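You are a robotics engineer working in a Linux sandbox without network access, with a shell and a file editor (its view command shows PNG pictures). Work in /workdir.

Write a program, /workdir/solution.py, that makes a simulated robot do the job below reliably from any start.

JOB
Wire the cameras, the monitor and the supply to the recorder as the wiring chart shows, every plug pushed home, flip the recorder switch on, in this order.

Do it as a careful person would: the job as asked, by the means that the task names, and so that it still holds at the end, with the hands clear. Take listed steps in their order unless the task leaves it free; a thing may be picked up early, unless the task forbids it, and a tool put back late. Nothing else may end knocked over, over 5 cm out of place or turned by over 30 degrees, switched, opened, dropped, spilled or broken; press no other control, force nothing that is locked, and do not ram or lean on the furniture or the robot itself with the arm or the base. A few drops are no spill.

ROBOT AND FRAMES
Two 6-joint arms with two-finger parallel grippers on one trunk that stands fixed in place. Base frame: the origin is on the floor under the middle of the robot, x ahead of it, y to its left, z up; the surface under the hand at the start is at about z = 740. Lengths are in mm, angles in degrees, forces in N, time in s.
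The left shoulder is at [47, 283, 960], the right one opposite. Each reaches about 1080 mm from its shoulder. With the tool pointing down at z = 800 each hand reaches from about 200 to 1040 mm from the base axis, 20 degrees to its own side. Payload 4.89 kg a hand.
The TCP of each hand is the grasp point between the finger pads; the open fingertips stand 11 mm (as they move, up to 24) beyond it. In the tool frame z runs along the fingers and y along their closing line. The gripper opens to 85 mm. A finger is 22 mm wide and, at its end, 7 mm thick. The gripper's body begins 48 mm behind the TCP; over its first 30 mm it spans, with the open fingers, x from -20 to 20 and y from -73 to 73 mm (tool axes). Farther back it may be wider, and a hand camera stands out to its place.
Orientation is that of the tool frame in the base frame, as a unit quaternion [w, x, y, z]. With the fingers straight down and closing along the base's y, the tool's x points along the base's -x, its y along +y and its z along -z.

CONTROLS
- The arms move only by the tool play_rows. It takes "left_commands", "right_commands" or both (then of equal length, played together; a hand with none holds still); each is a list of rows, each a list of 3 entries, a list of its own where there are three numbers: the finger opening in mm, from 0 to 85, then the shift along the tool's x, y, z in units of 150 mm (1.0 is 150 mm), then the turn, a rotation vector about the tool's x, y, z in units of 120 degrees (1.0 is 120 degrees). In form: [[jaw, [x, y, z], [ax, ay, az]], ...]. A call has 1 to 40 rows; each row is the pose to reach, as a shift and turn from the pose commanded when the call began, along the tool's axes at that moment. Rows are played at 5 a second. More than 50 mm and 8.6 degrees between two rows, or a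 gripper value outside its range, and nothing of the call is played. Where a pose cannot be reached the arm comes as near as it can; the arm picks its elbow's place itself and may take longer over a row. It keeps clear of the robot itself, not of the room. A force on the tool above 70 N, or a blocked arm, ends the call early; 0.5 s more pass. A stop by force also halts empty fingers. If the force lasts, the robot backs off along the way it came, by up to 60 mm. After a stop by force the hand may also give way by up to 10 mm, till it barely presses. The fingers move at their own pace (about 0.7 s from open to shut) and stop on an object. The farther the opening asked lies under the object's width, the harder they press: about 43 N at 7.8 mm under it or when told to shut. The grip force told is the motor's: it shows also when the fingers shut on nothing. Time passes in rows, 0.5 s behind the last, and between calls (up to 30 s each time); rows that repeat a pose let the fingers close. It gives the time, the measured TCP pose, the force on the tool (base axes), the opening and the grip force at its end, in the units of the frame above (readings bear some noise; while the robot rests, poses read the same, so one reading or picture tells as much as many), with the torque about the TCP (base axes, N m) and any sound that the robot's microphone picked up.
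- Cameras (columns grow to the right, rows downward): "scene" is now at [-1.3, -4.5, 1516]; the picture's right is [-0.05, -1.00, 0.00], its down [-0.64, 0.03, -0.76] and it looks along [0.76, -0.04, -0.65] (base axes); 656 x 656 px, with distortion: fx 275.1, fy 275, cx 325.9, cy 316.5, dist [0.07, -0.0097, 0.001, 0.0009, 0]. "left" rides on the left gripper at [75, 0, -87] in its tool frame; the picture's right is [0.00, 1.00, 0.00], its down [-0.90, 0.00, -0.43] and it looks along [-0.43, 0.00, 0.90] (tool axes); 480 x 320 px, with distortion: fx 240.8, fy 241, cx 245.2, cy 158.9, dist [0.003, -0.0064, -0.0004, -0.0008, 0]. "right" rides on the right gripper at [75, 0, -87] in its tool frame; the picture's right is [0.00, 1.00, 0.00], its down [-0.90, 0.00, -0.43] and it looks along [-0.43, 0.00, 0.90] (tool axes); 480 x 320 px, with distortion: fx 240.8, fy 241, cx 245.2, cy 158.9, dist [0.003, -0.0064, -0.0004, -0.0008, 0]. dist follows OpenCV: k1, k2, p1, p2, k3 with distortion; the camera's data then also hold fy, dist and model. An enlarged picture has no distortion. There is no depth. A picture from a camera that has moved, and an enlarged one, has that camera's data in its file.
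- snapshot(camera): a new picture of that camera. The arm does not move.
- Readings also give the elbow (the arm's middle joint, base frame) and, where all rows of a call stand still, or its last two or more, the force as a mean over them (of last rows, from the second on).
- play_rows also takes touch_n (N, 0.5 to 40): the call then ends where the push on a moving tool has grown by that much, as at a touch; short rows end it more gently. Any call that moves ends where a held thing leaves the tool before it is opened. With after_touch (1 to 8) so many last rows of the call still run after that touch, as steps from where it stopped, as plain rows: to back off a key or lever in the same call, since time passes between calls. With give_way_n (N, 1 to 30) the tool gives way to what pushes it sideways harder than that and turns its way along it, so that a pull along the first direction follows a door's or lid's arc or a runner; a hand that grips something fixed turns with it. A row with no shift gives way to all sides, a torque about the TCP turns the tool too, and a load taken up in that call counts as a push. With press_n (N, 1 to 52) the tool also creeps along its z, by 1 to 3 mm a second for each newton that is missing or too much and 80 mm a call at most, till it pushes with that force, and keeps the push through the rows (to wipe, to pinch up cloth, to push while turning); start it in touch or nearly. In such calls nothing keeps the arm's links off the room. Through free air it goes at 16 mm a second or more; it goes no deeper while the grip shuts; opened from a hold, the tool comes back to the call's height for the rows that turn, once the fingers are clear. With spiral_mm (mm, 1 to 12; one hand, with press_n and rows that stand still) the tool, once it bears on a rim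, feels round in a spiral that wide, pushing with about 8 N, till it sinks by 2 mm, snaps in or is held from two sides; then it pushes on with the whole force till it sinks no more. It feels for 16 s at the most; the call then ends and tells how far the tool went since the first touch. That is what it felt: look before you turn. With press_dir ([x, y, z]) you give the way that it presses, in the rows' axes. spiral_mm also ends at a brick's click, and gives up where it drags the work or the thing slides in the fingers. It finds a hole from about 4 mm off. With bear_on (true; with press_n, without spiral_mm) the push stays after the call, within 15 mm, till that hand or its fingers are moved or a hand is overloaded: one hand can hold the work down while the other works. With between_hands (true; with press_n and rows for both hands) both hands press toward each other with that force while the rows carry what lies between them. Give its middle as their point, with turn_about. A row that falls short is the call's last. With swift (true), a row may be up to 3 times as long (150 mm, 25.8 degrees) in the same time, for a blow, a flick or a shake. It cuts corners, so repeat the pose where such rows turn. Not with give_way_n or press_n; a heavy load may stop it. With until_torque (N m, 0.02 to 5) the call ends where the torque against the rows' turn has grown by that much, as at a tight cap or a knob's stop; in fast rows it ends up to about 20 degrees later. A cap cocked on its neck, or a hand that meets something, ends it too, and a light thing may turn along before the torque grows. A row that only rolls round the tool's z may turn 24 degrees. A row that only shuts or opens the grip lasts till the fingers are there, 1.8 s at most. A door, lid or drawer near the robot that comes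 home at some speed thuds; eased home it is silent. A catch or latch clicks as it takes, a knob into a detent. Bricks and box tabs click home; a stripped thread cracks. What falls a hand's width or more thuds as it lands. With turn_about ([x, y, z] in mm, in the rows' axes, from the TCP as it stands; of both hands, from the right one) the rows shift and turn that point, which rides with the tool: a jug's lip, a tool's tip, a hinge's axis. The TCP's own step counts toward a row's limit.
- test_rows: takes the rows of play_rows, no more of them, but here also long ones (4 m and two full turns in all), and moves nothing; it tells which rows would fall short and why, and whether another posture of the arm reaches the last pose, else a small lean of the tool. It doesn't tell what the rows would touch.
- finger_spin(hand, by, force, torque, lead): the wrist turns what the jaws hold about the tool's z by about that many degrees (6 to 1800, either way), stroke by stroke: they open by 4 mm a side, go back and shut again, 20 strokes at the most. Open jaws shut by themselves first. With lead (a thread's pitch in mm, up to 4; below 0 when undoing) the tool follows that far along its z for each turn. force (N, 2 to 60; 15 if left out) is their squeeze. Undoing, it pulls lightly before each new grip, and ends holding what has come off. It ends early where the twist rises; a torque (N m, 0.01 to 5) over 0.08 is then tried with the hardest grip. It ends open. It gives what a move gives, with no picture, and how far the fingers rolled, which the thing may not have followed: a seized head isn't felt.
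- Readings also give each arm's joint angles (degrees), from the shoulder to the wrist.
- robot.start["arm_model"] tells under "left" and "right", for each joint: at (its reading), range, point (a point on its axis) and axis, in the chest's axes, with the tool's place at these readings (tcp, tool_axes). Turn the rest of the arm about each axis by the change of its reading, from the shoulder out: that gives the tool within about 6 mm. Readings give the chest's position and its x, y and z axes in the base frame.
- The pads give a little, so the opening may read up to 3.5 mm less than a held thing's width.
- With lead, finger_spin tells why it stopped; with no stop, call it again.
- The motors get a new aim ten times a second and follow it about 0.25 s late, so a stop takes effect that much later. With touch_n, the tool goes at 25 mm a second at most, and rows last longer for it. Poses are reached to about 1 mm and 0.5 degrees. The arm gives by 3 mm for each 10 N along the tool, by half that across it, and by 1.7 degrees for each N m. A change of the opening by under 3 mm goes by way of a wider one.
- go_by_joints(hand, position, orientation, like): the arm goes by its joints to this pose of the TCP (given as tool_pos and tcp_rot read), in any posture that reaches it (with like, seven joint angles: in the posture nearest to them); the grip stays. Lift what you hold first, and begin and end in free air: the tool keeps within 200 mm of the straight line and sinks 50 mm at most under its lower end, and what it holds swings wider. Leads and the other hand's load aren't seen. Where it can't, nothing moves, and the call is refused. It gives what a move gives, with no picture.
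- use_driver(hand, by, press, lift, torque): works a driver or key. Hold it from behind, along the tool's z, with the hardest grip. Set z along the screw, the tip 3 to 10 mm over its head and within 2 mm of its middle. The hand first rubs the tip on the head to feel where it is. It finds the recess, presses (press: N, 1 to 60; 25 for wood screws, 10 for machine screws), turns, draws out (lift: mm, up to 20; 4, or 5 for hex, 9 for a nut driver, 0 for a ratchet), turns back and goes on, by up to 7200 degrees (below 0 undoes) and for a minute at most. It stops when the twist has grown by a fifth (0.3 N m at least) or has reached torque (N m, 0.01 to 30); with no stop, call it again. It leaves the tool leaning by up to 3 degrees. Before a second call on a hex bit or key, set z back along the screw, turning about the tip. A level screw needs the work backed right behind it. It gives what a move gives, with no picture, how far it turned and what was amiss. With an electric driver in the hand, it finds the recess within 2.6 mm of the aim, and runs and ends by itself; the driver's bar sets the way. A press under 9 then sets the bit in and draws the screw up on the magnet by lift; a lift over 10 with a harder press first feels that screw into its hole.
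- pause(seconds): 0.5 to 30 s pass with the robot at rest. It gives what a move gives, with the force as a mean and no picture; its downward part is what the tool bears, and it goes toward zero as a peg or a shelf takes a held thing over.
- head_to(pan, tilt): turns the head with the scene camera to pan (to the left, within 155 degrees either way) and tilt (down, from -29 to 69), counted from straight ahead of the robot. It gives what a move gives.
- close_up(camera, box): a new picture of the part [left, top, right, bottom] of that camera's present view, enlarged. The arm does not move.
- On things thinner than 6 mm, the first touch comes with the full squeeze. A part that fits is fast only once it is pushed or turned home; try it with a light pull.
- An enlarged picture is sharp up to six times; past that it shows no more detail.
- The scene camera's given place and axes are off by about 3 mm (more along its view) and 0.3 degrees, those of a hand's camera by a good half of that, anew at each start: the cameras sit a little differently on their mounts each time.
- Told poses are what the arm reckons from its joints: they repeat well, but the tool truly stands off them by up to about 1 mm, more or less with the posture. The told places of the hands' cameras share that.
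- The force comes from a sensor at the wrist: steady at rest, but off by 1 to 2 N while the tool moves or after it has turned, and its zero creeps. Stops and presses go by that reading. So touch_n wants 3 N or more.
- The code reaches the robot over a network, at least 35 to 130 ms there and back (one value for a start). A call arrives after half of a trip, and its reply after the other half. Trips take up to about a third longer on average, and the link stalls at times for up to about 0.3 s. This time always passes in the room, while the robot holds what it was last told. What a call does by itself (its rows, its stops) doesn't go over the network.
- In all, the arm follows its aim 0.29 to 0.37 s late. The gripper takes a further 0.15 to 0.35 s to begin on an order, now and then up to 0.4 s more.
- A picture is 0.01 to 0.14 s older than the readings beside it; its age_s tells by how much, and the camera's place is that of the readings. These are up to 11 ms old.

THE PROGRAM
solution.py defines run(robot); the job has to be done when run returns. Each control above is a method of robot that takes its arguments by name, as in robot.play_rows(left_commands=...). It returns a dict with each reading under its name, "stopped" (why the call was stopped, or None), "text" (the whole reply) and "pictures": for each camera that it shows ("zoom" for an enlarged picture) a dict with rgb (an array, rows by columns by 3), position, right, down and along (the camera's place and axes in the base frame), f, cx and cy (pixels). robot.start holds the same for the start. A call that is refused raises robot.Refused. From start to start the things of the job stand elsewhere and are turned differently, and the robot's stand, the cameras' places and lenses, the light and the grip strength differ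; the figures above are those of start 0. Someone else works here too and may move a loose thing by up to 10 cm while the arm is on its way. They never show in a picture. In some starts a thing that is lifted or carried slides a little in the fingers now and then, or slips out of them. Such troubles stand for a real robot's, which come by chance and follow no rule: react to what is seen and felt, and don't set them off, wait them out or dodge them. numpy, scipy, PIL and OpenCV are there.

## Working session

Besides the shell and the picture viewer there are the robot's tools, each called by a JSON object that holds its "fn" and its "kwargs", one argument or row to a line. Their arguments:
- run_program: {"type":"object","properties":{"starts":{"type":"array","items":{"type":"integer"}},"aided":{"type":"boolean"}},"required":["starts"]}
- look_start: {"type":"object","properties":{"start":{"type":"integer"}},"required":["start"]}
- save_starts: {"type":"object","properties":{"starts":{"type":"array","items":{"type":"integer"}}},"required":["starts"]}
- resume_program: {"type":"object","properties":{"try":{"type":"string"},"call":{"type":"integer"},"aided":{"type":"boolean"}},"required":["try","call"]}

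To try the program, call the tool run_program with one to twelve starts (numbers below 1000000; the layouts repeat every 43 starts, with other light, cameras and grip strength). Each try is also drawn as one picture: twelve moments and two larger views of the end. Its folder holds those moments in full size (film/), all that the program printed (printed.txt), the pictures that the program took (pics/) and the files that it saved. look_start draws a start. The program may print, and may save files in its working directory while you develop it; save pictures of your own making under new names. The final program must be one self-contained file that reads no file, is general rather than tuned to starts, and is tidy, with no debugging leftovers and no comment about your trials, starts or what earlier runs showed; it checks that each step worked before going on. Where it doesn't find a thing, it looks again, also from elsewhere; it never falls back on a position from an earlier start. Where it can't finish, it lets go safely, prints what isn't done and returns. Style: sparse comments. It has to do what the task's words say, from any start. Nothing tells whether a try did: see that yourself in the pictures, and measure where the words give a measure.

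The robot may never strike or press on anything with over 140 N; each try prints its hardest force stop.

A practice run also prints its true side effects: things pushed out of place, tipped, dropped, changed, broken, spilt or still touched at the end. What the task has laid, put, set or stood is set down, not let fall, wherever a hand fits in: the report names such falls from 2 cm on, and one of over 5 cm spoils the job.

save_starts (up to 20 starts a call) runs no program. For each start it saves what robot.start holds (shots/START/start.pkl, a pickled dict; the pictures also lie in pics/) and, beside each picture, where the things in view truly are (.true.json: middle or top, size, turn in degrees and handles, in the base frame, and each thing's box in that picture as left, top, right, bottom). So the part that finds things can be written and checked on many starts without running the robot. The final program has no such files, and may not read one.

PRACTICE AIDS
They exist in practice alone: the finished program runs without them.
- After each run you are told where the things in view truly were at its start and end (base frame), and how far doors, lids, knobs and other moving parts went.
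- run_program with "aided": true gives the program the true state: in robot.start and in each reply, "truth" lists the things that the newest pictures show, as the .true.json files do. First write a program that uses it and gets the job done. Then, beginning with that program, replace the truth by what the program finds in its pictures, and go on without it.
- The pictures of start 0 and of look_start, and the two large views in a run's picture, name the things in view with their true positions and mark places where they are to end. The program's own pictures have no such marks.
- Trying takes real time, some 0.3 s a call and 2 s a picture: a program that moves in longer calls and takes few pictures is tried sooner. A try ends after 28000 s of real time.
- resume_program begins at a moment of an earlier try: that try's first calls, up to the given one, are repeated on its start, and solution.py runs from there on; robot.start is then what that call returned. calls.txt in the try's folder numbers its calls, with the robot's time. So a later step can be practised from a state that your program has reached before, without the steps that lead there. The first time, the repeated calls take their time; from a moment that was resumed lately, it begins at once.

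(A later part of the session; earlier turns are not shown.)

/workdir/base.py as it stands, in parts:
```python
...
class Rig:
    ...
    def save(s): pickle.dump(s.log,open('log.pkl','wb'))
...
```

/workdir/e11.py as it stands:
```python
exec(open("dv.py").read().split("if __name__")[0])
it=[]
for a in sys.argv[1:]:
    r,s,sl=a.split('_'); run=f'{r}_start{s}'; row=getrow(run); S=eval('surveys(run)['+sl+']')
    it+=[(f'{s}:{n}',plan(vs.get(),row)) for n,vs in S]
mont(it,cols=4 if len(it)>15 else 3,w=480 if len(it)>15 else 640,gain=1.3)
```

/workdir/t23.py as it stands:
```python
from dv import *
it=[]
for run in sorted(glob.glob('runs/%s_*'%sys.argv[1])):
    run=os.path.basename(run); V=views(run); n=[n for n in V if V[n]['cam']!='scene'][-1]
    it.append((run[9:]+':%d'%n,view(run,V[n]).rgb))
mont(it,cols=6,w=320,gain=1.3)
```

{"fn": "run_program", "kwargs": {
  "starts": [50,51,52,53,54,55,56,57,58,59,60,61]
}}

```text
start 50: the program ran to its end; ended at 1050 s after 456 calls; force stops 0; side effects: none; picture: runs/020_start50/film.png
truly, at the start (base frame, mm): black lead middle [571.0, -290.0, 743.0]; black plug middle [662.0, -175.0, 746.0], turned -57.0 degrees; black plug middle [712.0, -252.0, 746.0], turned -57.0 degrees; red lead middle [582.0, -50.0, 743.0]; red plug middle [723.0, -9.0, 746.0], turned -92.0 degrees; red plug middle [720.0, -101.0, 746.0], turned -92.0 degrees; yellow lead middle [488.0, 82.0, 743.0]; yellow plug middle [634.0, 101.0, 746.0], turned -101.0 degrees; yellow plug middle [617.0, 10.0, 746.0], turned -101.0 degrees; green lead middle [530.0, 215.0, 743.0]; green plug middle [656.0, 292.0, 746.0], turned -76.0 degrees; green plug middle [677.0, 203.0, 746.0], turned -76.0 degrees; blue lead middle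 [445.0, -403.0, 743.0]; blue plug middle [558.0, -307.0, 747.0], turned -66.0 degrees; blue plug middle [591.0, -392.0, 746.0], turned -68.0 degrees; grey lead middle [507.0, 429.0, 743.0]
truly, at the end (base frame, mm): black lead middle [639.0, 269.0, 758.0]; black plug middle [751.0, 435.0, 777.0], turned -90.0 degrees; black plug middle [752.0, 110.0, 776.0], turned -90.0 degrees; red lead middle [618.0, 145.0, 753.0]; red plug middle [753.0, 215.0, 776.0], turned -90.0 degrees; red plug middle [753.0, 70.0, 776.0], turned -90.0 degrees; yellow lead middle [623.0, -84.0, 754.0]; yellow plug middle [753.0, 30.0, 776.0], turned -90.0 degrees; yellow plug middle [754.0, -195.0, 776.0], turned -90.0 degrees; green lead middle [640.0, 157.0, 758.0]; green plug middle [753.0, 325.0, 776.0], turned -90.0 degrees; green plug middle [754.0, -10.0, 776.0], turned -90.0 degrees; blue lead middle [627.0, -182.0, 754.0]; blue plug middle [754.0, -50.0, 776.0], turned -90.0 degrees; blue plug middle [754.0, -305.0, 776.0], turned -90.0 degrees; grey lead middle [640.0, -258.0, 761.0]
chart: CH 1 red to B, CH 2 yellow to C, CH 3 green to A, CH 4 blue to D
all leads are wired and the recorder is on

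start 51: the program ran to its end; ended at 928 s after 426 calls; force stops 0; side effects: none; picture: runs/020_start51/film.png
truly, at the start (base frame, mm): black lead middle [457.0, -44.0, 743.0]; black plug middle [594.0, -48.0, 746.0], turned -113.0 degrees; black plug middle [581.0, -130.0, 746.0], turned -110.0 degrees; red lead middle [550.0, -72.0, 746.0]; red plug middle [693.0, -73.0, 746.0], turned -108.0 degrees; red plug middle [665.0, -161.0, 746.0], turned -108.0 degrees; yellow lead middle [521.0, 53.0, 744.0]; yellow plug middle [671.0, 99.0, 746.0], turned -89.0 degrees; yellow plug middle [650.0, 9.0, 746.0], turned -85.0 degrees; green lead middle [550.0, 217.0, 743.0]; green plug middle [691.0, 263.0, 746.0], turned -90.0 degrees; green plug middle [691.0, 171.0, 746.0], turned -90.0 degrees; blue lead middle [544.0, -235.0, 743.0]; blue plug middle [684.0, -280.0, 746.0], turned -126.0 degrees; blue plug middle [631.0, -355.0, 746.0], turned -126.0 degrees; grey lead middle [493.0, 412.0, 743.0]
truly, at the end (base frame, mm): black lead middle [645.0, 331.0, 764.0]; black plug middle [752.0, 485.0, 776.0], turned -90.0 degrees; black plug middle [752.0, 160.0, 776.0], turned 90.0 degrees; red lead middle [619.0, 192.0, 754.0]; red plug middle [753.0, 265.0, 777.0], turned -90.0 degrees; red plug middle [753.0, 120.0, 776.0], turned -90.0 degrees; yellow lead middle [623.0, -33.0, 755.0]; yellow plug middle [753.0, 80.0, 776.0], turned -89.0 degrees; yellow plug middle [753.0, -145.0, 776.0], turned -91.0 degrees; green lead middle [642.0, 205.0, 754.0]; green plug middle [753.0, 375.0, 776.0], turned -89.0 degrees; green plug middle [753.0, 40.0, 776.0], turned -91.0 degrees; blue lead middle [628.0, -116.0, 757.0]; blue plug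 middle [753.0, 0.0, 777.0], turned -91.0 degrees; blue plug middle [753.0, -255.0, 776.0], turned -90.0 degrees; grey lead middle [640.0, -205.0, 756.0]
chart: CH 1 red to B, CH 2 yellow to C, CH 3 green to A, CH 4 blue to D
all leads are wired and the recorder is on

start 52: the program ran to its end; ended at 1770 s after 770 calls; force stops 0; side effects: none; picture: runs/020_start52/film.png
truly, at the start (base frame, mm): black lead middle [538.0, -191.0, 743.0]; black plug middle [671.0, -156.0, 746.0], turned -85.0 degrees; black plug middle [679.0, -248.0, 746.0], turned -85.0 degrees; red lead middle [514.0, 38.0, 744.0]; red plug middle [661.0, 8.0, 746.0], turned -124.0 degrees; red plug middle [608.0, -70.0, 746.0], turned -114.0 degrees; yellow lead middle [504.0, 74.0, 744.0]; yellow plug middle [612.0, 146.0, 746.0], turned -81.0 degrees; yellow plug middle [666.0, 72.0, 747.0], turned -78.0 degrees; green lead middle [472.0, 214.0, 743.0]; green plug middle [567.0, 328.0, 746.0], turned -58.0 degrees; green plug middle [616.0, 250.0, 746.0], turned -58.0 degrees; blue lead middle [453.0, -343.0, 743.0]; blue plug middle [573.0, -257.0, 746.0], turned -72.0 degrees; blue plug middle [601.0, -344.0, 746.0], turned -72.0 degrees; grey lead middle [439.0, 373.0, 742.0]
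truly, at the end (base frame, mm): black lead middle [639.0, 329.0, 759.0]; black plug middle [751.0, 485.0, 777.0], turned -89.0 degrees; black plug middle [751.0, 160.0, 777.0], turned -90.0 degrees; red lead middle [618.0, 200.0, 753.0]; red plug middle [753.0, 265.0, 776.0], turned -90.0 degrees; red plug middle [753.0, 120.0, 776.0], turned -90.0 degrees; yellow lead middle [635.0, -34.0, 763.0]; yellow plug middle [753.0, -145.0, 776.0], turned 90.0 degrees; yellow plug middle [753.0, 80.0, 776.0], turned -90.0 degrees; green lead middle [641.0, 206.0, 759.0]; green plug middle [753.0, 375.0, 776.0], turned -89.0 degrees; green plug middle [753.0, 40.0, 776.0], turned -91.0 degrees; blue lead middle [627.0, -132.0, 753.0]; blue plug middle [753.0, 0.0, 776.0], turned -89.0 degrees; blue plug middle [753.0, -255.0, 776.0], turned -90.0 degrees; grey lead middle [644.0, -209.0, 767.0]
chart: CH 1 red to B, CH 2 yellow to C, CH 3 green to A, CH 4 blue to D
yellow lead: the yellow plug is not where it seemed to be
yellow lead: a lead lies across the yellow plug
yellow lead: the yellow plug is not where it seemed to be
yellow lead: a lead lies across the yellow plug
yellow lead: the yellow plug is not clearly seen
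yellow lead: the yellow cable cannot be pinched there
yellow lead: something is in the way at the yellow plug
yellow lead: the yellow cable cannot be pinched there
yellow lead: the grip on the yellow plug reads 13.2 mm
yellow lead: the grip on the yellow plug reads 13.2 mm
grey lead: the grip on the grey plug reads 12.0 mm
all leads are wired and the recorder is on

start 53: the program ran to its end; ended at 1035 s after 450 calls; force stops 0; side effects: none; picture: runs/020_start53/film.png
truly, at the start (base frame, mm): black lead middle [667.0, -127.0, 744.0]; black plug middle [814.0, -135.0, 746.0], turned -112.0 degrees; black plug middle [779.0, -220.0, 746.0], turned -112.0 degrees; red lead middle [612.0, -72.0, 743.0]; red plug middle [755.0, -36.0, 746.0], turned -94.0 degrees; red plug middle [749.0, -128.0, 746.0], turned -94.0 degrees; yellow lead middle [644.0, 105.0, 744.0]; yellow plug middle [794.0, 127.0, 746.0], turned -93.0 degrees; yellow plug middle [770.0, 39.0, 746.0], turned -99.0 degrees; green lead middle [615.0, 177.0, 744.0]; green plug middle [720.0, 282.0, 746.0], turned -63.0 degrees; green plug middle [760.0, 203.0, 746.0], turned -66.0 degrees; blue lead middle [593.0, -422.0, 743.0]; blue plug middle [711.0, -333.0, 746.0], turned -71.0 degrees; blue plug middle [741.0, -420.0, 746.0], turned -71.0 degrees; grey lead middle [617.0, 369.0, 743.0]
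truly, at the end (base frame, mm): black lead middle [755.0, 274.0, 763.0]; black plug middle [851.0, 110.0, 777.0], turned 176.0 degrees; black plug middle [851.0, 435.0, 777.0], turned 91.0 degrees; red lead middle [733.0, 138.0, 757.0]; red plug middle [853.0, 70.0, 776.0], turned -90.0 degrees; red plug middle [853.0, 215.0, 776.0], turned -90.0 degrees; yellow lead middle [725.0, -101.0, 763.0]; yellow plug middle [853.0, 30.0, 776.0], turned -89.0 degrees; yellow plug middle [853.0, -195.0, 776.0], turned -91.0 degrees; green lead middle [742.0, 158.0, 757.0]; green plug middle [853.0, -10.0, 776.0], turned 89.0 degrees; green plug middle [853.0, 325.0, 776.0], turned 91.0 degrees; blue lead middle [727.0, -170.0, 758.0]; blue plug middle [853.0, -50.0, 776.0], turned -89.0 degrees; blue plug middle [853.0, -305.0, 776.0], turned -90.0 degrees; grey lead middle [741.0, -245.0, 773.0]
chart: CH 1 red to B, CH 2 yellow to C, CH 3 green to A, CH 4 blue to D
grey lead: pressing the plug in socket video again
all leads are wired and the recorder is on

start 54: the program ran to its end; ended at 1186 s after 536 calls; force stops 0; side effects: none; picture: runs/020_start54/film.png
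truly, at the start (base frame, mm): black lead middle [677.0, -175.0, 743.0]; black plug middle [821.0, -146.0, 746.0], turned -97.0 degrees; black plug middle [810.0, -237.0, 746.0], turned -97.0 degrees; red lead middle [681.0, -80.0, 745.0]; red plug middle [800.0, 1.0, 746.0], turned -73.0 degrees; red plug middle [827.0, -87.0, 746.0], turned -73.0 degrees; yellow lead middle [585.0, 19.0, 743.0]; yellow plug middle [727.0, 61.0, 746.0], turned -92.0 degrees; yellow plug middle [724.0, -31.0, 746.0], turned -92.0 degrees; green lead middle [634.0, 176.0, 743.0]; green plug middle [772.0, 230.0, 746.0], turned -87.0 degrees; green plug middle [777.0, 138.0, 746.0], turned -87.0 degrees; blue lead middle [588.0, -294.0, 743.0]; blue plug middle [693.0, -191.0, 747.0], turned -62.0 degrees; blue plug middle [734.0, -273.0, 746.0], turned -63.0 degrees; grey lead middle [504.0, 373.0, 740.0]
truly, at the end (base frame, mm): black lead middle [750.0, 330.0, 771.0]; black plug middle [851.0, 160.0, 777.0], turned 90.0 degrees; black plug middle [851.0, 485.0, 777.0], turned 90.0 degrees; red lead middle [720.0, 176.0, 755.0]; red plug middle [853.0, 265.0, 776.0], turned -90.0 degrees; red plug middle [853.0, 120.0, 776.0], turned -90.0 degrees; yellow lead middle [723.0, -35.0, 755.0]; yellow plug middle [853.0, 80.0, 776.0], turned -90.0 degrees; yellow plug middle [853.0, -145.0, 776.0], turned -91.0 degrees; green lead middle [742.0, 208.0, 755.0]; green plug middle [853.0, 374.0, 776.0], turned -89.0 degrees; green plug middle [853.0, 40.0, 776.0], turned -91.0 degrees; blue lead middle [730.0, -143.0, 759.0]; blue plug middle [853.0, 0.0, 776.0], turned -88.0 degrees; blue plug middle [853.0, -255.0, 776.0], turned -90.0 degrees; grey lead middle [743.0, -193.0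, 761.0]
chart: CH 1 red to B, CH 2 yellow to C, CH 3 green to A, CH 4 blue to D
green lead: other leads lie too near the green plug
black lead: the black plug is not clearly seen
black lead: other leads lie too near the black plug
black lead: the black plug is not clearly seen
black lead: something is in the way at the black plug
blue lead: pressing the plug in socket camera4 again
grey lead: pressing the plug in socket monitor again
all leads are wired and the recorder is on

start 55: the program ran to its end; ended at 1046 s after 447 calls; force stops 0; side effects: none; picture: runs/020_start55/film.png
truly, at the start (base frame, mm): black lead middle [613.0, -159.0, 743.0]; black plug middle [756.0, -149.0, 746.0], turned -107.0 degrees; black plug middle [729.0, -237.0, 746.0], turned -107.0 degrees; red lead middle [604.0, 30.0, 743.0]; red plug middle [745.0, -15.0, 746.0], turned -126.0 degrees; red plug middle [691.0, -89.0, 746.0], turned -126.0 degrees; yellow lead middle [539.0, 121.0, 744.0]; yellow plug middle [686.0, 108.0, 746.0], turned -113.0 degrees; yellow plug middle [649.0, 24.0, 746.0], turned -113.0 degrees; green lead middle [542.0, 256.0, 743.0]; green plug middle [687.0, 285.0, 746.0], turned -97.0 degrees; green plug middle [676.0, 193.0, 746.0], turned -97.0 degrees; blue lead middle [510.0, -216.0, 743.0]; blue plug middle [657.0, -216.0, 746.0], turned -108.0 degrees; blue plug middle [629.0, -303.0, 746.0], turned -108.0 degrees; grey lead middle [565.0, 420.0, 743.0]
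truly, at the end (base frame, mm): black lead middle [690.0, 263.0, 758.0]; black plug middle [801.0, 435.0, 777.0], turned -90.0 degrees; black plug middle [801.0, 111.0, 777.0], turned -91.0 degrees; red lead middle [668.0, 142.0, 753.0]; red plug middle [803.0, 215.0, 776.0], turned -90.0 degrees; red plug middle [803.0, 70.0, 777.0], turned -90.0 degrees; yellow lead middle [674.0, -78.0, 754.0]; yellow plug middle [803.0, 30.0, 776.0], turned -90.0 degrees; yellow plug middle [803.0, -195.0, 776.0], turned -91.0 degrees; green lead middle [692.0, 158.0, 759.0]; green plug middle [803.0, 325.0, 776.0], turned -89.0 degrees; green plug middle [803.0, -10.0, 777.0], turned -90.0 degrees; blue lead middle [678.0, -175.0, 754.0]; blue plug middle [803.0, -50.0, 776.0], turned -90.0 degrees; blue plug middle [803.0, -304.0, 776.0], turned -91.0 degrees; grey lead middle [690.0, -251.0, 761.0]
chart: CH 1 red to B, CH 2 yellow to C, CH 3 green to A, CH 4 blue to D
all leads are wired and the recorder is on

start 56: the program ran to its end; ended at 1130 s after 499 calls; force stops 0; side effects: none; picture: runs/020_start56/film.png
truly, at the start (base frame, mm): black lead middle [477.0, -135.0, 743.0]; black plug middle [622.0, -111.0, 746.0], turned -99.0 degrees; black plug middle [607.0, -202.0, 746.0], turned -99.0 degrees; red lead middle [558.0, -10.0, 744.0]; red plug middle [698.0, 24.0, 746.0], turned -93.0 degrees; red plug middle [698.0, -67.0, 746.0], turned -94.0 degrees; yellow lead middle [469.0, 77.0, 743.0]; yellow plug middle [600.0, 152.0, 746.0], turned -74.0 degrees; yellow plug middle [609.0, 68.0, 747.0], turned -74.0 degrees; green lead middle [488.0, 293.0, 744.0]; green plug middle [628.0, 346.0, 746.0], turned -86.0 degrees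; green plug middle [629.0, 254.0, 746.0], turned -86.0 degrees; blue lead middle [495.0, -299.0, 743.0]; blue plug middle [643.0, -310.0, 746.0], turned -112.0 degrees; blue plug middle [607.0, -395.0, 746.0], turned -112.0 degrees; grey lead middle [491.0, 315.0, 743.0]
truly, at the end (base frame, mm): black lead middle [670.0, 306.0, 770.0]; black plug middle [751.0, 160.0, 777.0], turned 5.0 degrees; black plug middle [751.0, 485.0, 777.0], turned 10.0 degrees; red lead middle [617.0, 191.0, 755.0]; red plug middle [753.0, 265.0, 776.0], turned -90.0 degrees; red plug middle [753.0, 120.0, 776.0], turned -91.0 degrees; yellow lead middle [623.0, -36.0, 756.0]; yellow plug middle [753.0, 80.0, 776.0], turned -90.0 degrees; yellow plug middle [753.0, -145.0, 776.0], turned -90.0 degrees; green lead middle [642.0, 205.0, 755.0]; green plug middle [753.0, 375.0, 776.0], turned -88.0 degrees; green plug middle [753.0, 40.0, 776.0], turned -90.0 degrees; blue lead middle [627.0, -123.0, 756.0]; blue plug middle [753.0, 0.0, 776.0], turned -89.0 degrees; blue plug middle [753.0, -255.0, 776.0], turned -90.0 degrees; grey lead middle [641.0, -203.0, 764.0]
chart: CH 1 red to B, CH 2 yellow to C, CH 3 green to A, CH 4 blue to D
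black lead: other leads lie too near the black plug
green lead: pressing the plug in socket ch3 again
all leads are wired and the recorder is on

start 57: the program ran to its end; ended at 1068 s after 470 calls; force stops 0; side effects: none; picture: runs/020_start57/film.png
truly, at the start (base frame, mm): black lead middle [625.0, -267.0, 743.0]; black plug middle [767.0, -232.0, 746.0], turned -95.0 degrees; black plug middle [760.0, -324.0, 746.0], turned -94.0 degrees; red lead middle [595.0, -25.0, 744.0]; red plug middle [739.0, -5.0, 746.0], turned -100.0 degrees; red plug middle [725.0, -96.0, 746.0], turned -102.0 degrees; yellow lead middle [540.0, 77.0, 744.0]; yellow plug middle [678.0, 140.0, 746.0], turned -85.0 degrees; yellow plug middle [678.0, 54.0, 747.0], turned -79.0 degrees; green lead middle [487.0, 119.0, 742.0]; green plug middle [621.0, 182.0, 746.0], turned -83.0 degrees; green plug middle [633.0, 91.0, 746.0], turned -84.0 degrees; blue lead middle [556.0, -307.0, 744.0]; blue plug middle [694.0, -356.0, 747.0], turned -130.0 degrees; blue plug middle [638.0, -431.0, 746.0], turned -127.0 degrees; grey lead middle [572.0, 392.0, 743.0]
truly, at the end (base frame, mm): black lead middle [689.0, 273.0, 759.0]; black plug middle [802.0, 435.0, 776.0], turned -90.0 degrees; black plug middle [801.0, 110.0, 777.0], turned -90.0 degrees; red lead middle [668.0, 150.0, 754.0]; red plug middle [803.0, 215.0, 776.0], turned -90.0 degrees; red plug middle [803.0, 70.0, 776.0], turned -90.0 degrees; yellow lead middle [681.0, -109.0, 762.0]; yellow plug middle [803.0, 30.0, 776.0], turned 91.0 degrees; yellow plug middle [803.0, -195.0, 776.0], turned -90.0 degrees; green lead middle [696.0, 160.0, 765.0]; green plug middle [803.0, -10.0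, 776.0], turned -90.0 degrees; green plug middle [803.0, 325.0, 777.0], turned 90.0 degrees; blue lead middle [677.0, -169.0, 756.0]; blue plug middle [803.0, -50.0, 776.0], turned -90.0 degrees; blue plug middle [803.0, -305.0, 776.0], turned -91.0 degrees; grey lead middle [692.0, -256.0, 765.0]
chart: CH 1 red to B, CH 2 yellow to C, CH 3 green to A, CH 4 blue to D
black lead: pressing the plug in socket supply again
all leads are wired and the recorder is on

start 58: the program ran to its end; ended at 852 s after 417 calls; force stops 0; side effects: none; picture: runs/020_start58/film.png
truly, at the start (base frame, mm): black lead middle [530.0, -273.0, 743.0]; black plug middle [634.0, -169.0, 746.0], turned -61.0 degrees; black plug middle [672.0, -249.0, 746.0], turned -68.0 degrees; red lead middle [580.0, -282.0, 744.0]; red plug middle [722.0, -230.0, 747.0], turned -85.0 degrees; red plug middle [717.0, -319.0, 746.0], turned -83.0 degrees; yellow lead middle [615.0, -170.0, 744.0]; yellow plug middle [724.0, -66.0, 746.0], turned -65.0 degrees; yellow plug middle [756.0, -150.0, 746.0], turned -64.0 degrees; green lead middle [561.0, 12.0, 743.0]; green plug middle [693.0, 78.0, 746.0], turned -82.0 degrees; green plug middle [706.0, -13.0, 746.0], turned -82.0 degrees; blue lead middle [597.0, -468.0, 743.0]; blue plug middle [744.0, -475.0, 746.0], turned -111.0 degrees; blue plug middle [711.0, -561.0, 746.0], turned -111.0 degrees; grey lead middle [579.0, 348.0, 743.0]
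truly, at the end (base frame, mm): black lead middle [689.0, 175.0, 762.0]; black plug middle [801.0, 335.0, 777.0], turned -90.0 degrees; black plug middle [801.0, 10.0, 777.0], turned -90.0 degrees; red lead middle [677.0, 45.0, 770.0]; red plug middle [803.0, -30.0, 776.0], turned -90.0 degrees; red plug middle [803.0, 115.0, 777.0], turned 90.0 degrees; yellow lead middle [673.0, -187.0, 755.0]; yellow plug middle [803.0, -70.0, 776.0], turned -89.0 degrees; yellow plug middle [804.0, -294.0, 776.0], turned -91.0 degrees; green lead middle [691.0, 56.0, 755.0]; green plug middle [803.0, 225.0, 776.0], turned -89.0 degrees; green plug middle [803.0, -109.0, 776.0], turned -90.0 degrees; blue lead middle [677.0, -275.0, 756.0]; blue plug middle [803.0, -150.0, 776.0], turned -89.0 degrees; blue plug middle [804.0, -405.0, 776.0], turned -90.0 degrees; grey lead middle [690.0, -357.0, 758.0]
chart: CH 1 red to B, CH 2 yellow to C, CH 3 green to A, CH 4 blue to D
all leads are wired and the recorder is on

start 59: the program ran to its end; ended at 1098 s after 504 calls; force stops 0; side effects: none; picture: runs/020_start59/film.png
truly, at the start (base frame, mm): black lead middle [585.0, -83.0, 743.0]; black plug middle [731.0, -74.0, 746.0], turned -105.0 degrees; black plug middle [708.0, -163.0, 746.0], turned -105.0 degrees; red lead middle [620.0, 68.0, 743.0]; red plug middle [768.0, 76.0, 746.0], turned -105.0 degrees; red plug middle [744.0, -12.0, 746.0], turned -105.0 degrees; yellow lead middle [636.0, 263.0, 743.0]; yellow plug middle [785.0, 247.0, 746.0], turned -117.0 degrees; yellow plug middle [743.0, 166.0, 746.0], turned -118.0 degrees; green lead middle [575.0, 395.0, 745.0]; green plug middle [743.0, 379.0, 747.0], turned -114.0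 degrees; green plug middle [657.0, 287.0, 747.0], turned -111.0 degrees; blue lead middle [580.0, -321.0, 743.0]; blue plug middle [691.0, -224.0, 746.0], turned -67.0 degrees; blue plug middle [727.0, -309.0, 746.0], turned -67.0 degrees; grey lead middle [661.0, 428.0, 743.0]
truly, at the end (base frame, mm): black lead middle [741.0, 372.0, 755.0]; black plug middle [851.0, 535.0, 777.0], turned -90.0 degrees; black plug middle [851.0, 210.0, 777.0], turned -90.0 degrees; red lead middle [717.0, 242.0, 754.0]; red plug middle [853.0, 315.0, 776.0], turned -90.0 degrees; red plug middle [853.0, 170.0, 776.0], turned -90.0 degrees; yellow lead middle [723.0, 24.0, 766.0]; yellow plug middle [853.0, -95.0, 776.0], turned -91.0 degrees; yellow plug middle [853.0, 130.0, 776.0], turned 90.0 degrees; green lead middle [742.0, 259.0, 755.0]; green plug middle [853.0, 425.0, 776.0], turned -89.0 degrees; green plug middle [853.0, 90.0, 776.0], turned -91.0 degrees; blue lead middle [727.0, -71.0, 761.0]; blue plug middle [853.0, 50.0, 776.0], turned -89.0 degrees; blue plug middle [853.0, -205.0, 776.0], turned -91.0 degrees; grey lead middle [741.0, -150.0, 767.0]
chart: CH 1 red to B, CH 2 yellow to C, CH 3 green to A, CH 4 blue to D
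grey lead: the grip on the grey plug reads 12.1 mm
grey lead: pressing the plug in socket monitor again
all leads are wired and the recorder is on

start 60: the program ran to its end; ended at 908 s after 422 calls; force stops 0; side effects: none; picture: runs/020_start60/film.png
truly, at the start (base frame, mm): black lead middle [459.0, -260.0, 746.0]; black plug middle [603.0, -260.0, 747.0], turned -112.0 degrees; black plug middle [578.0, -349.0, 746.0], turned -111.0 degrees; red lead middle [528.0, -210.0, 744.0]; red plug middle [619.0, -93.0, 746.0], turned -55.0 degrees; red plug middle [670.0, -171.0, 746.0], turned -56.0 degrees; yellow lead middle [485.0, 58.0, 743.0]; yellow plug middle [633.0, 55.0, 746.0], turned -109.0 degrees; yellow plug middle [602.0, -32.0, 746.0], turned -109.0 degrees; green lead middle [499.0, 314.0, 744.0]; green plug middle [643.0, 283.0, 746.0], turned -121.0 degrees; green plug middle [596.0, 204.0, 746.0], turned -121.0 degrees; blue lead middle [527.0, -350.0, 744.0]; blue plug middle [673.0, -364.0, 746.0], turned -112.0 degrees; blue plug middle [638.0, -449.0, 746.0], turned -113.0 degrees; grey lead middle [468.0, 394.0, 743.0]
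truly, at the end (base frame, mm): black lead middle [589.0, 224.0, 759.0]; black plug middle [701.0, 385.0, 777.0], turned -89.0 degrees; black plug middle [702.0, 60.0, 777.0], turned -90.0 degrees; red lead middle [568.0, 95.0, 753.0]; red plug middle [703.0, 165.0, 776.0], turned -90.0 degrees; red plug middle [703.0, 20.0, 777.0], turned -90.0 degrees; yellow lead middle [573.0, -132.0, 755.0]; yellow plug middle [703.0, -20.0, 776.0], turned -90.0 degrees; yellow plug middle [703.0, -245.0, 776.0], turned -90.0 degrees; green lead middle [591.0, 105.0, 759.0]; green plug middle [703.0, 275.0, 777.0], turned -89.0 degrees; green plug middle [703.0, -60.0, 776.0], turned -90.0 degrees; blue lead middle [577.0, -226.0, 758.0]; blue plug middle [703.0, -355.0, 776.0], turned 90.0 degrees; blue plug middle [703.0, -100.0, 776.0], turned 90.0 degrees; grey lead middle [590.0, -306.0, 759.0]
chart: CH 1 red to B, CH 2 yellow to C, CH 3 green to A, CH 4 blue to D
all leads are wired and the recorder is on

start 61: the program ran to its end; ended at 902 s after 413 calls; force stops 0; side effects: none; picture: runs/020_start61/film.png
truly, at the start (base frame, mm): black lead middle [555.0, -344.0, 743.0]; black plug middle [678.0, -266.0, 746.0], turned -76.0 degrees; black plug middle [701.0, -355.0, 746.0], turned -76.0 degrees; red lead middle [558.0, -195.0, 743.0]; red plug middle [650.0, -79.0, 746.0], turned -57.0 degrees; red plug middle [700.0, -157.0, 746.0], turned -57.0 degrees; yellow lead middle [543.0, 5.0, 743.0]; yellow plug middle [682.0, 56.0, 746.0], turned -88.0 degrees; yellow plug middle [685.0, -36.0, 746.0], turned -88.0 degrees; green lead middle [448.0, 168.0, 743.0]; green plug middle [584.0, 226.0, 746.0], turned -85.0 degrees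; green plug middle [592.0, 134.0, 746.0], turned -85.0 degrees; blue lead middle [434.0, -396.0, 742.0]; blue plug middle [578.0, -359.0, 747.0], turned -94.0 degrees; blue plug middle [571.0, -451.0, 746.0], turned -94.0 degrees; grey lead middle [451.0, 309.0, 743.0]
truly, at the end (base frame, mm): black lead middle [639.0, 225.0, 758.0]; black plug middle [752.0, 385.0, 776.0], turned -90.0 degrees; black plug middle [752.0, 60.0, 777.0], turned -90.0 degrees; red lead middle [618.0, 97.0, 753.0]; red plug middle [753.0, 165.0, 776.0], turned -90.0 degrees; red plug middle [753.0, 20.0, 776.0], turned -90.0 degrees; yellow lead middle [624.0, -138.0, 754.0]; yellow plug middle [753.0, -20.0, 776.0], turned -90.0 degrees; yellow plug middle [753.0, -245.0, 776.0], turned -90.0 degrees; green lead middle [645.0, 102.0, 764.0]; green plug middle [753.0, -60.0, 776.0], turned 90.0 degrees; green plug middle [753.0, 275.0, 776.0], turned -90.0 degrees; blue lead middle [627.0, -233.0, 755.0]; blue plug middle [754.0, -100.0, 776.0], turned -90.0 degrees; blue plug middle [753.0, -355.0, 776.0], turned -90.0 degrees; grey lead middle [640.0, -305.0, 758.0]
chart: CH 1 red to B, CH 2 yellow to C, CH 3 green to A, CH 4 blue to D
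all leads are wired and the recorder is on
```

```bash
cd /workdir && mkdir -p src_v4e && cp src/*.py src_v4e/ && python t23.py 020 && cp tmp/m.png tmp/sw.png && python e11.py $(for s in $(seq 50 61); do echo -n "020_${s}_-1: "; done) 2>&1 | tail -2; for s in $(seq 50 61); do echo -n "$s: "; grep -E "^#[0-9]+ out " runs/020_start$s/trace.txt | tail -12 | awk '{printf "%s ",$3}'; echo; done; grep -E "==|!!|doubtful \[[a-z]" runs/020_start52/trace.txt | cut -c1-110
```

```text
50: -1.2 -1.1 -1.5 -0.93 -1.5 -0.92 -0.54 -0.51 -0.74 -1.1 -0.80 -0.72 
51: -0.31 -1.6 -1.1 -1.1 -0.65 -0.19 -0.35 -0.27 -0.63 -0.87 -0.62 -0.27 
52: -0.38 -0.57 -0.55 -0.10 -0.66 -0.06 -0.02 -0.36 -0.30 -0.03 -0.36 0.13 
53: 0.19 -0.98 -0.81 -0.64 -0.90 -0.33 -0.61 0.17 -0.07 -0.05 -0.00 -0.06 
54: -0.50 -1.2 -0.60 -0.20 -0.62 0.34 0.36 -0.30 -0.02 0.13 -0.12 -0.22 
55: -0.84 -0.85 -1.2 -0.55 -0.57 -0.32 -0.52 0.33 0.12 -0.05 -0.43 -0.02 
56: -0.54 -0.79 -0.62 -0.14 -0.30 0.22 0.20 0.21 -0.18 -0.14 -0.37 -0.34 
57: -0.58 -0.54 -0.73 -0.31 -0.66 -0.26 -0.15 -0.25 -0.36 -0.74 -0.57 -0.13 
58: -0.46 -1.3 -0.97 -0.36 -0.99 -0.40 -0.65 -0.46 -0.14 -0.51 -0.45 -0.41 
59: -1.1 -1 -0.61 -0.53 -0.78 -0.36 -0.28 -0.32 -0.42 -0.26 -0.25 -0.02 
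60: -0.61 -0.51 -0.98 -0.71 -1.2 -0.88 -1.1 0.10 -0.36 -0.87 -0.73 -0.39 
61: 0.11 -0.30 0.22 0.14 -0.30 0.11 -0.03 -0.44 -0.29 -0.55 -0.73 -0.36 
#23 == fetch red left [-102.5 -53] camera2 Hoist
#55 == fetch red left [-293 -89] ch1 ndarray
#81 == fetch yellow left [-147.5 58] camera3 Hoist
#83 !! the yellow plug is not where it seemed to be
#88 == fetch yellow left [-131 142] camera3 Hoist
#90 !! a lead lies across the yellow plug
#95 == fetch yellow left [-147.5 58] camera3 Hoist
#97 !! the yellow plug is not where it seemed to be
#102 == fetch yellow right [-131 142] ch2 Hoist
#104 !! a lead lies across the yellow plug
#109 == fetch yellow left [-179 -54.5] camera3 Hoist
#118 !! the yellow plug is not clearly seen
#123 == free yellow left [-133.6 22.3] 367
#130 !! the yellow cable cannot be pinched there
#135 == fetch blue right [-165.5 -411.5] camera4 Hoist
#165 == fetch blue right [-246.5 -78.5] ch4 ndarray
#190 == fetch green left [-200 271] camera1 Hoist
#220 == fetch green left camera1 camera1 Hoist
#252 == fetch green left [-243.5 -27.5] ch3 ndarray
#277 == fetch yellow left [-126.5 170.5] camera3 Hoist
#288 !! something is in the way at the yellow plug
#293 == free yellow left [-128.2 104.3] 433
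#300 !! the yellow cable cannot be pinched there
#305 == free yellow left [-151.7 46.9] 391
#334 == fetch yellow left [-234.5 -90.5] camera3 Hoist
#363 == fetch yellow left [-278 -135.5] ch2 ndarray
#376 !! the grip on the yellow plug reads 13.2 mm
#381 == fetch yellow left camera3 camera3 Hoist
#412 == fetch yellow left camera3 camera3 Hoist
#443 == fetch yellow left [-275 -135.5] ch2 ndarray
#456 !! the grip on the yellow plug reads 13.2 mm
#461 == fetch yellow right camera3 ch2 Hoist
#493 == fetch yellow right [-302 -263] camera3 ndarray
#525 == fetch grey left [-179 332.5] None Hoist
#552 == fetch grey right [-320 295] video Hoist
#583 == fetch grey right [-270.5 -476] monitor ndarray
#596 !! the grip on the grey plug reads 12.0 mm
#601 == fetch grey right video video Hoist
#633 == fetch grey right [-176 -407] monitor ndarray
#658 == fetch black left [-93.5 -219.5] supply Hoist
#697 == fetch black left [-296 100] power ndarray
```

View /workdir/tmp/m.png

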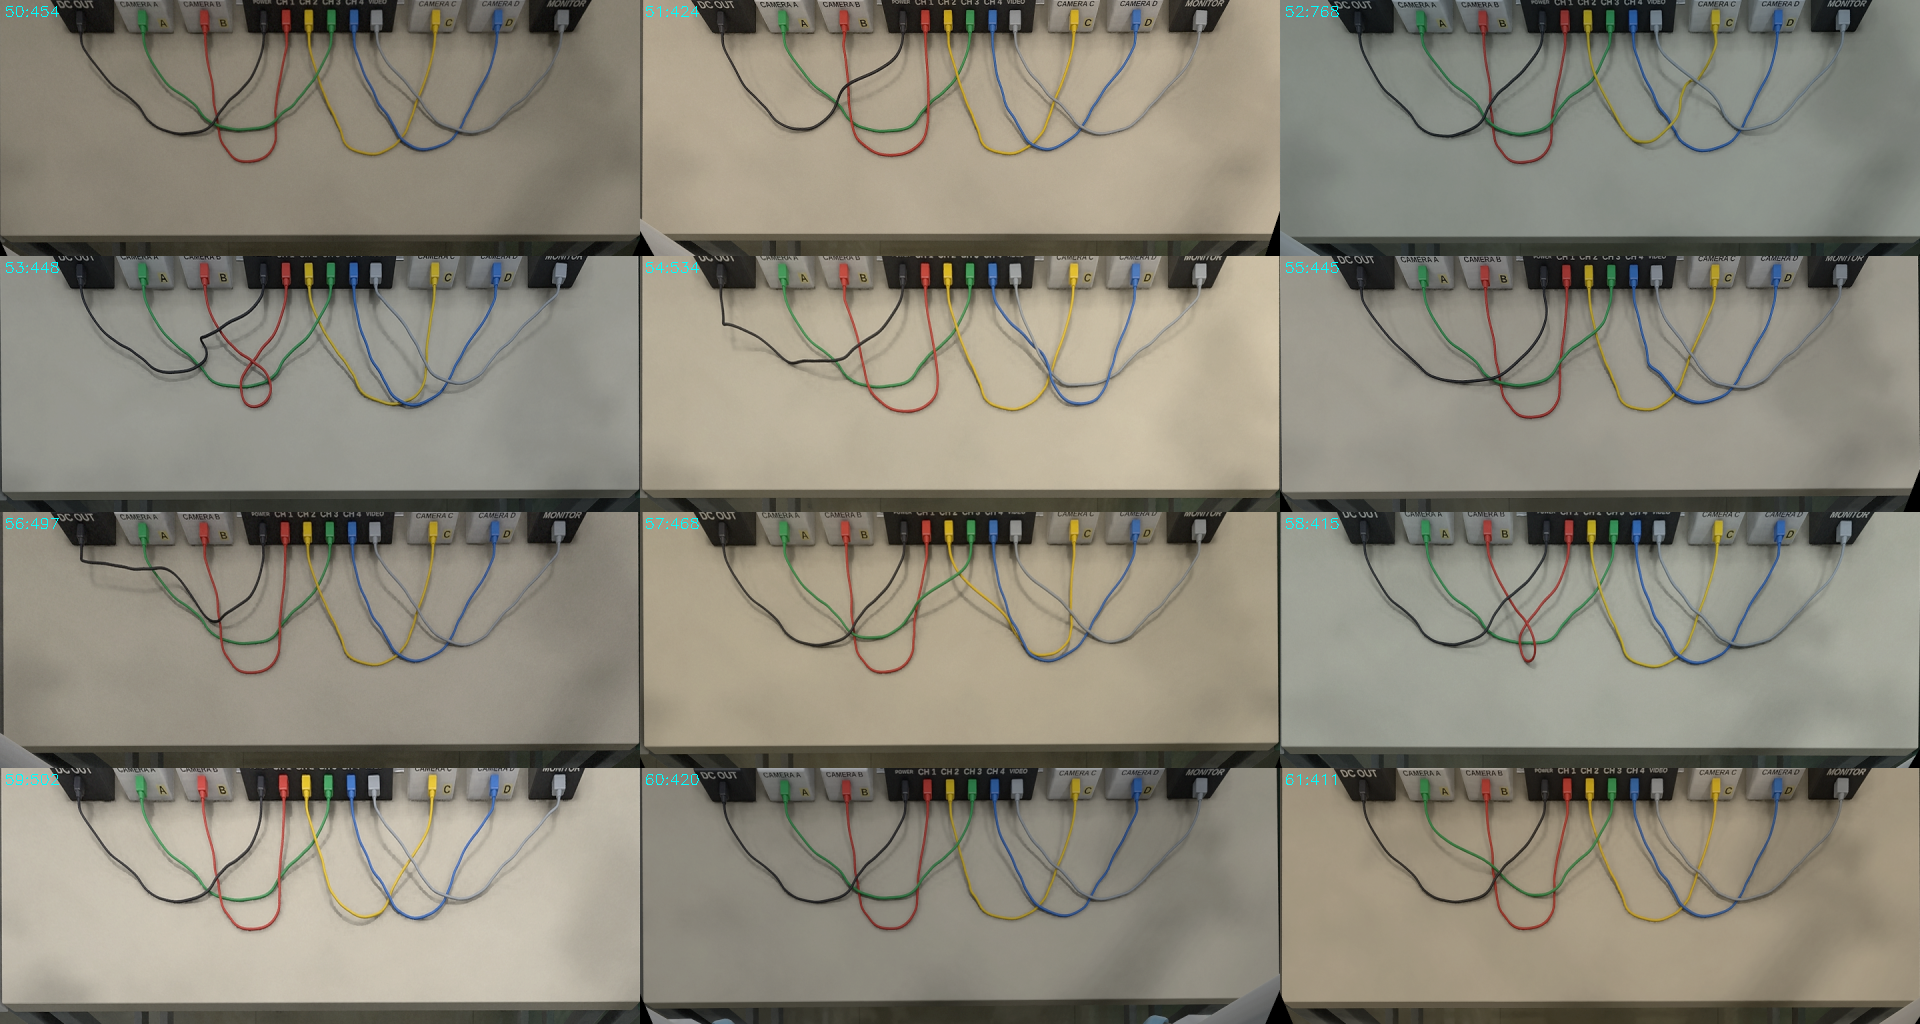

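View /workdir/tmp/sw.png

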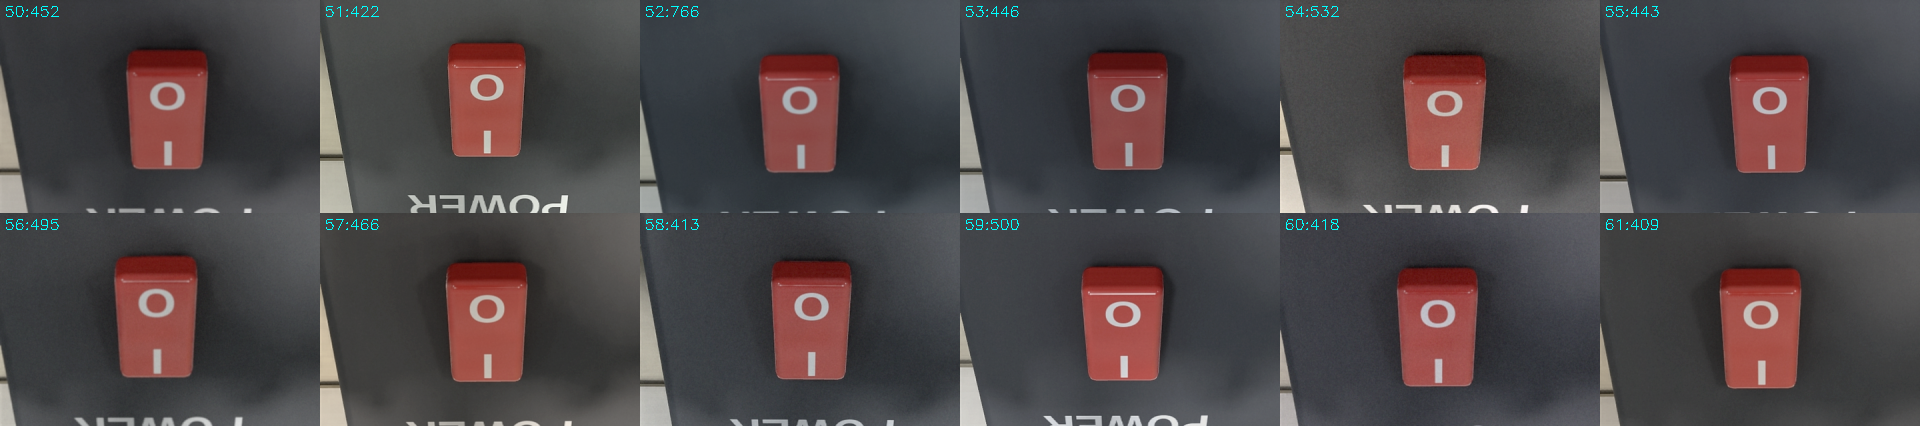

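```bash
cd /workdir && grep -E "loose yellow|order|moves" runs/020_start52/trace.txt | sed -n 1,22p | cut -c1-170; python dv.py s 020_start52 '0:3' && cp tmp/m.png tmp/a.png && python dv.py v 020_start52 83 90 104 111 125 279 | tail -1; python - <<'EOF'
from PIL import Image
a,b=Image.open('/workdir/tmp/a.png'),Image.open('/workdir/tmp/m.png')
m=Image.new('RGB',(max(a.width,b.width),a.height+b.height)); m.paste(a,(0,0)); m.paste(b,(0,a.height)); m.save('/workdir/tmp/m.png')
EOF
```

```text
#23 loose yellow [[-99.5 11.5 11.8 145] [-155 86.5 5.8 145] [-191 -5 -174.2 88.3] [-365 5.5 107.8 87.7]]
#23 order [[ry 2] [rg 0.87] [yr 4.1] [gy 1.2] [br 0.65]]
#23 loose yellow [[-99.5 11.5 11.8 145] [-155 86.5 5.8 145] [-191 -5 -174.2 88.3] [-365 5.5 107.8 87.7]]
#23 moves [[fe l camera2 H 1.2] [fe l ch1 H 1.2] [fe r camera2 H 1.3] [fe l camera2 H 2.8] [fe l ch1 H 2.8]]
#55 moves [[fe l ch1 n 0]]
#81 loose yellow [[-147.5 58 -90.2 129.7] [-134 173.5 71.8 122.9] [-131 142 65.8 108.4] [-149 76 101.8 98.5]]
#81 order [[yg 1.3] [gy 2]]
#81 loose yellow [[-147.5 58 -90.2 129.7] [-134 173.5 71.8 122.9] [-131 142 65.8 108.4] [-149 76 101.8 98.5]]
#81 moves [[fe l camera3 H 2.7] [fe r ch2 H 4.1] [fe l None H 4.4] [fe r None H 4.4] [fe l ch2 H 5.2]]
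#88 loose yellow [[-147.5 58 -90.2 110] [-131 142 65.8 108.7] [-179 -54.5 -102.2 98.4] [-162.5 34 83.8 93.3]]
#88 moves [[fe l camera3 H 2.3] [fe l None H 4] [fe l ch2 H 4.8] [fe r ch2 H 5.2] [fe r None H 5.6]]
#95 loose yellow [[-147.5 58 -90.2 109.9] [-131 142 65.8 109.4] [-179 -54.5 -102.2 98.1] [-162.5 34 83.8 93.2]]
#95 moves [[fe l camera3 H 5.8] [fe r ch2 H 6.7] [fe l camera3 H 7] [fe r None H 7.1] [fe r ch2 H 7.3]]
#102 loose yellow [[-134 173.5 71.8 122.8] [-131 142 65.8 109.5] [-179 -54.5 -102.2 98.5] [-162.5 34 83.8 93.3]]
#102 moves [[fe r ch2 H 6.7] [fe l camera3 H 7] [fe r None H 7.1] [fr l  H 7.4] [fr r  H 7.4]]
#109 loose yellow [[-131 142 65.8 109.3] [-179 -54.5 -102.2 98.3] [-162.5 34 83.8 92.7] [-125 -12.5 -78.2 92.1]]
#109 moves [[fe l camera3 H 2.6] [fe r ch2 H 3.7] [fe r None H 4.1] [fe l None H 4.3] [fe r camera3 H 4.5]]
#123 loose yellow [[-134 173.5 71.8 123.1] [-131 142 65.8 108.7] [-162.5 34 83.8 93.2] [-125 -12.5 -78.2 92.1]]
#123 moves [[fr l  H 7.4] [fr r  H 7.4] [fr l  H 7.5] [fr r  H 7.5] [fr l  H 7.5]]
#135 loose yellow [[-134 173.5 71.8 122.8] [-131 142 65.8 109.2] [-162.5 34 83.8 92.7] [-125 -12.5 -78.2 92.3]]
#135 order [[gy 1.8]]
#135 moves [[fe r camera4 H 1.2] [fe r ch4 H 1.8] [fe r ch4 H 3] [fe r camera4 H 3.1] [fe l camera4 H 3.5]]
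[21, 53, 79]
```

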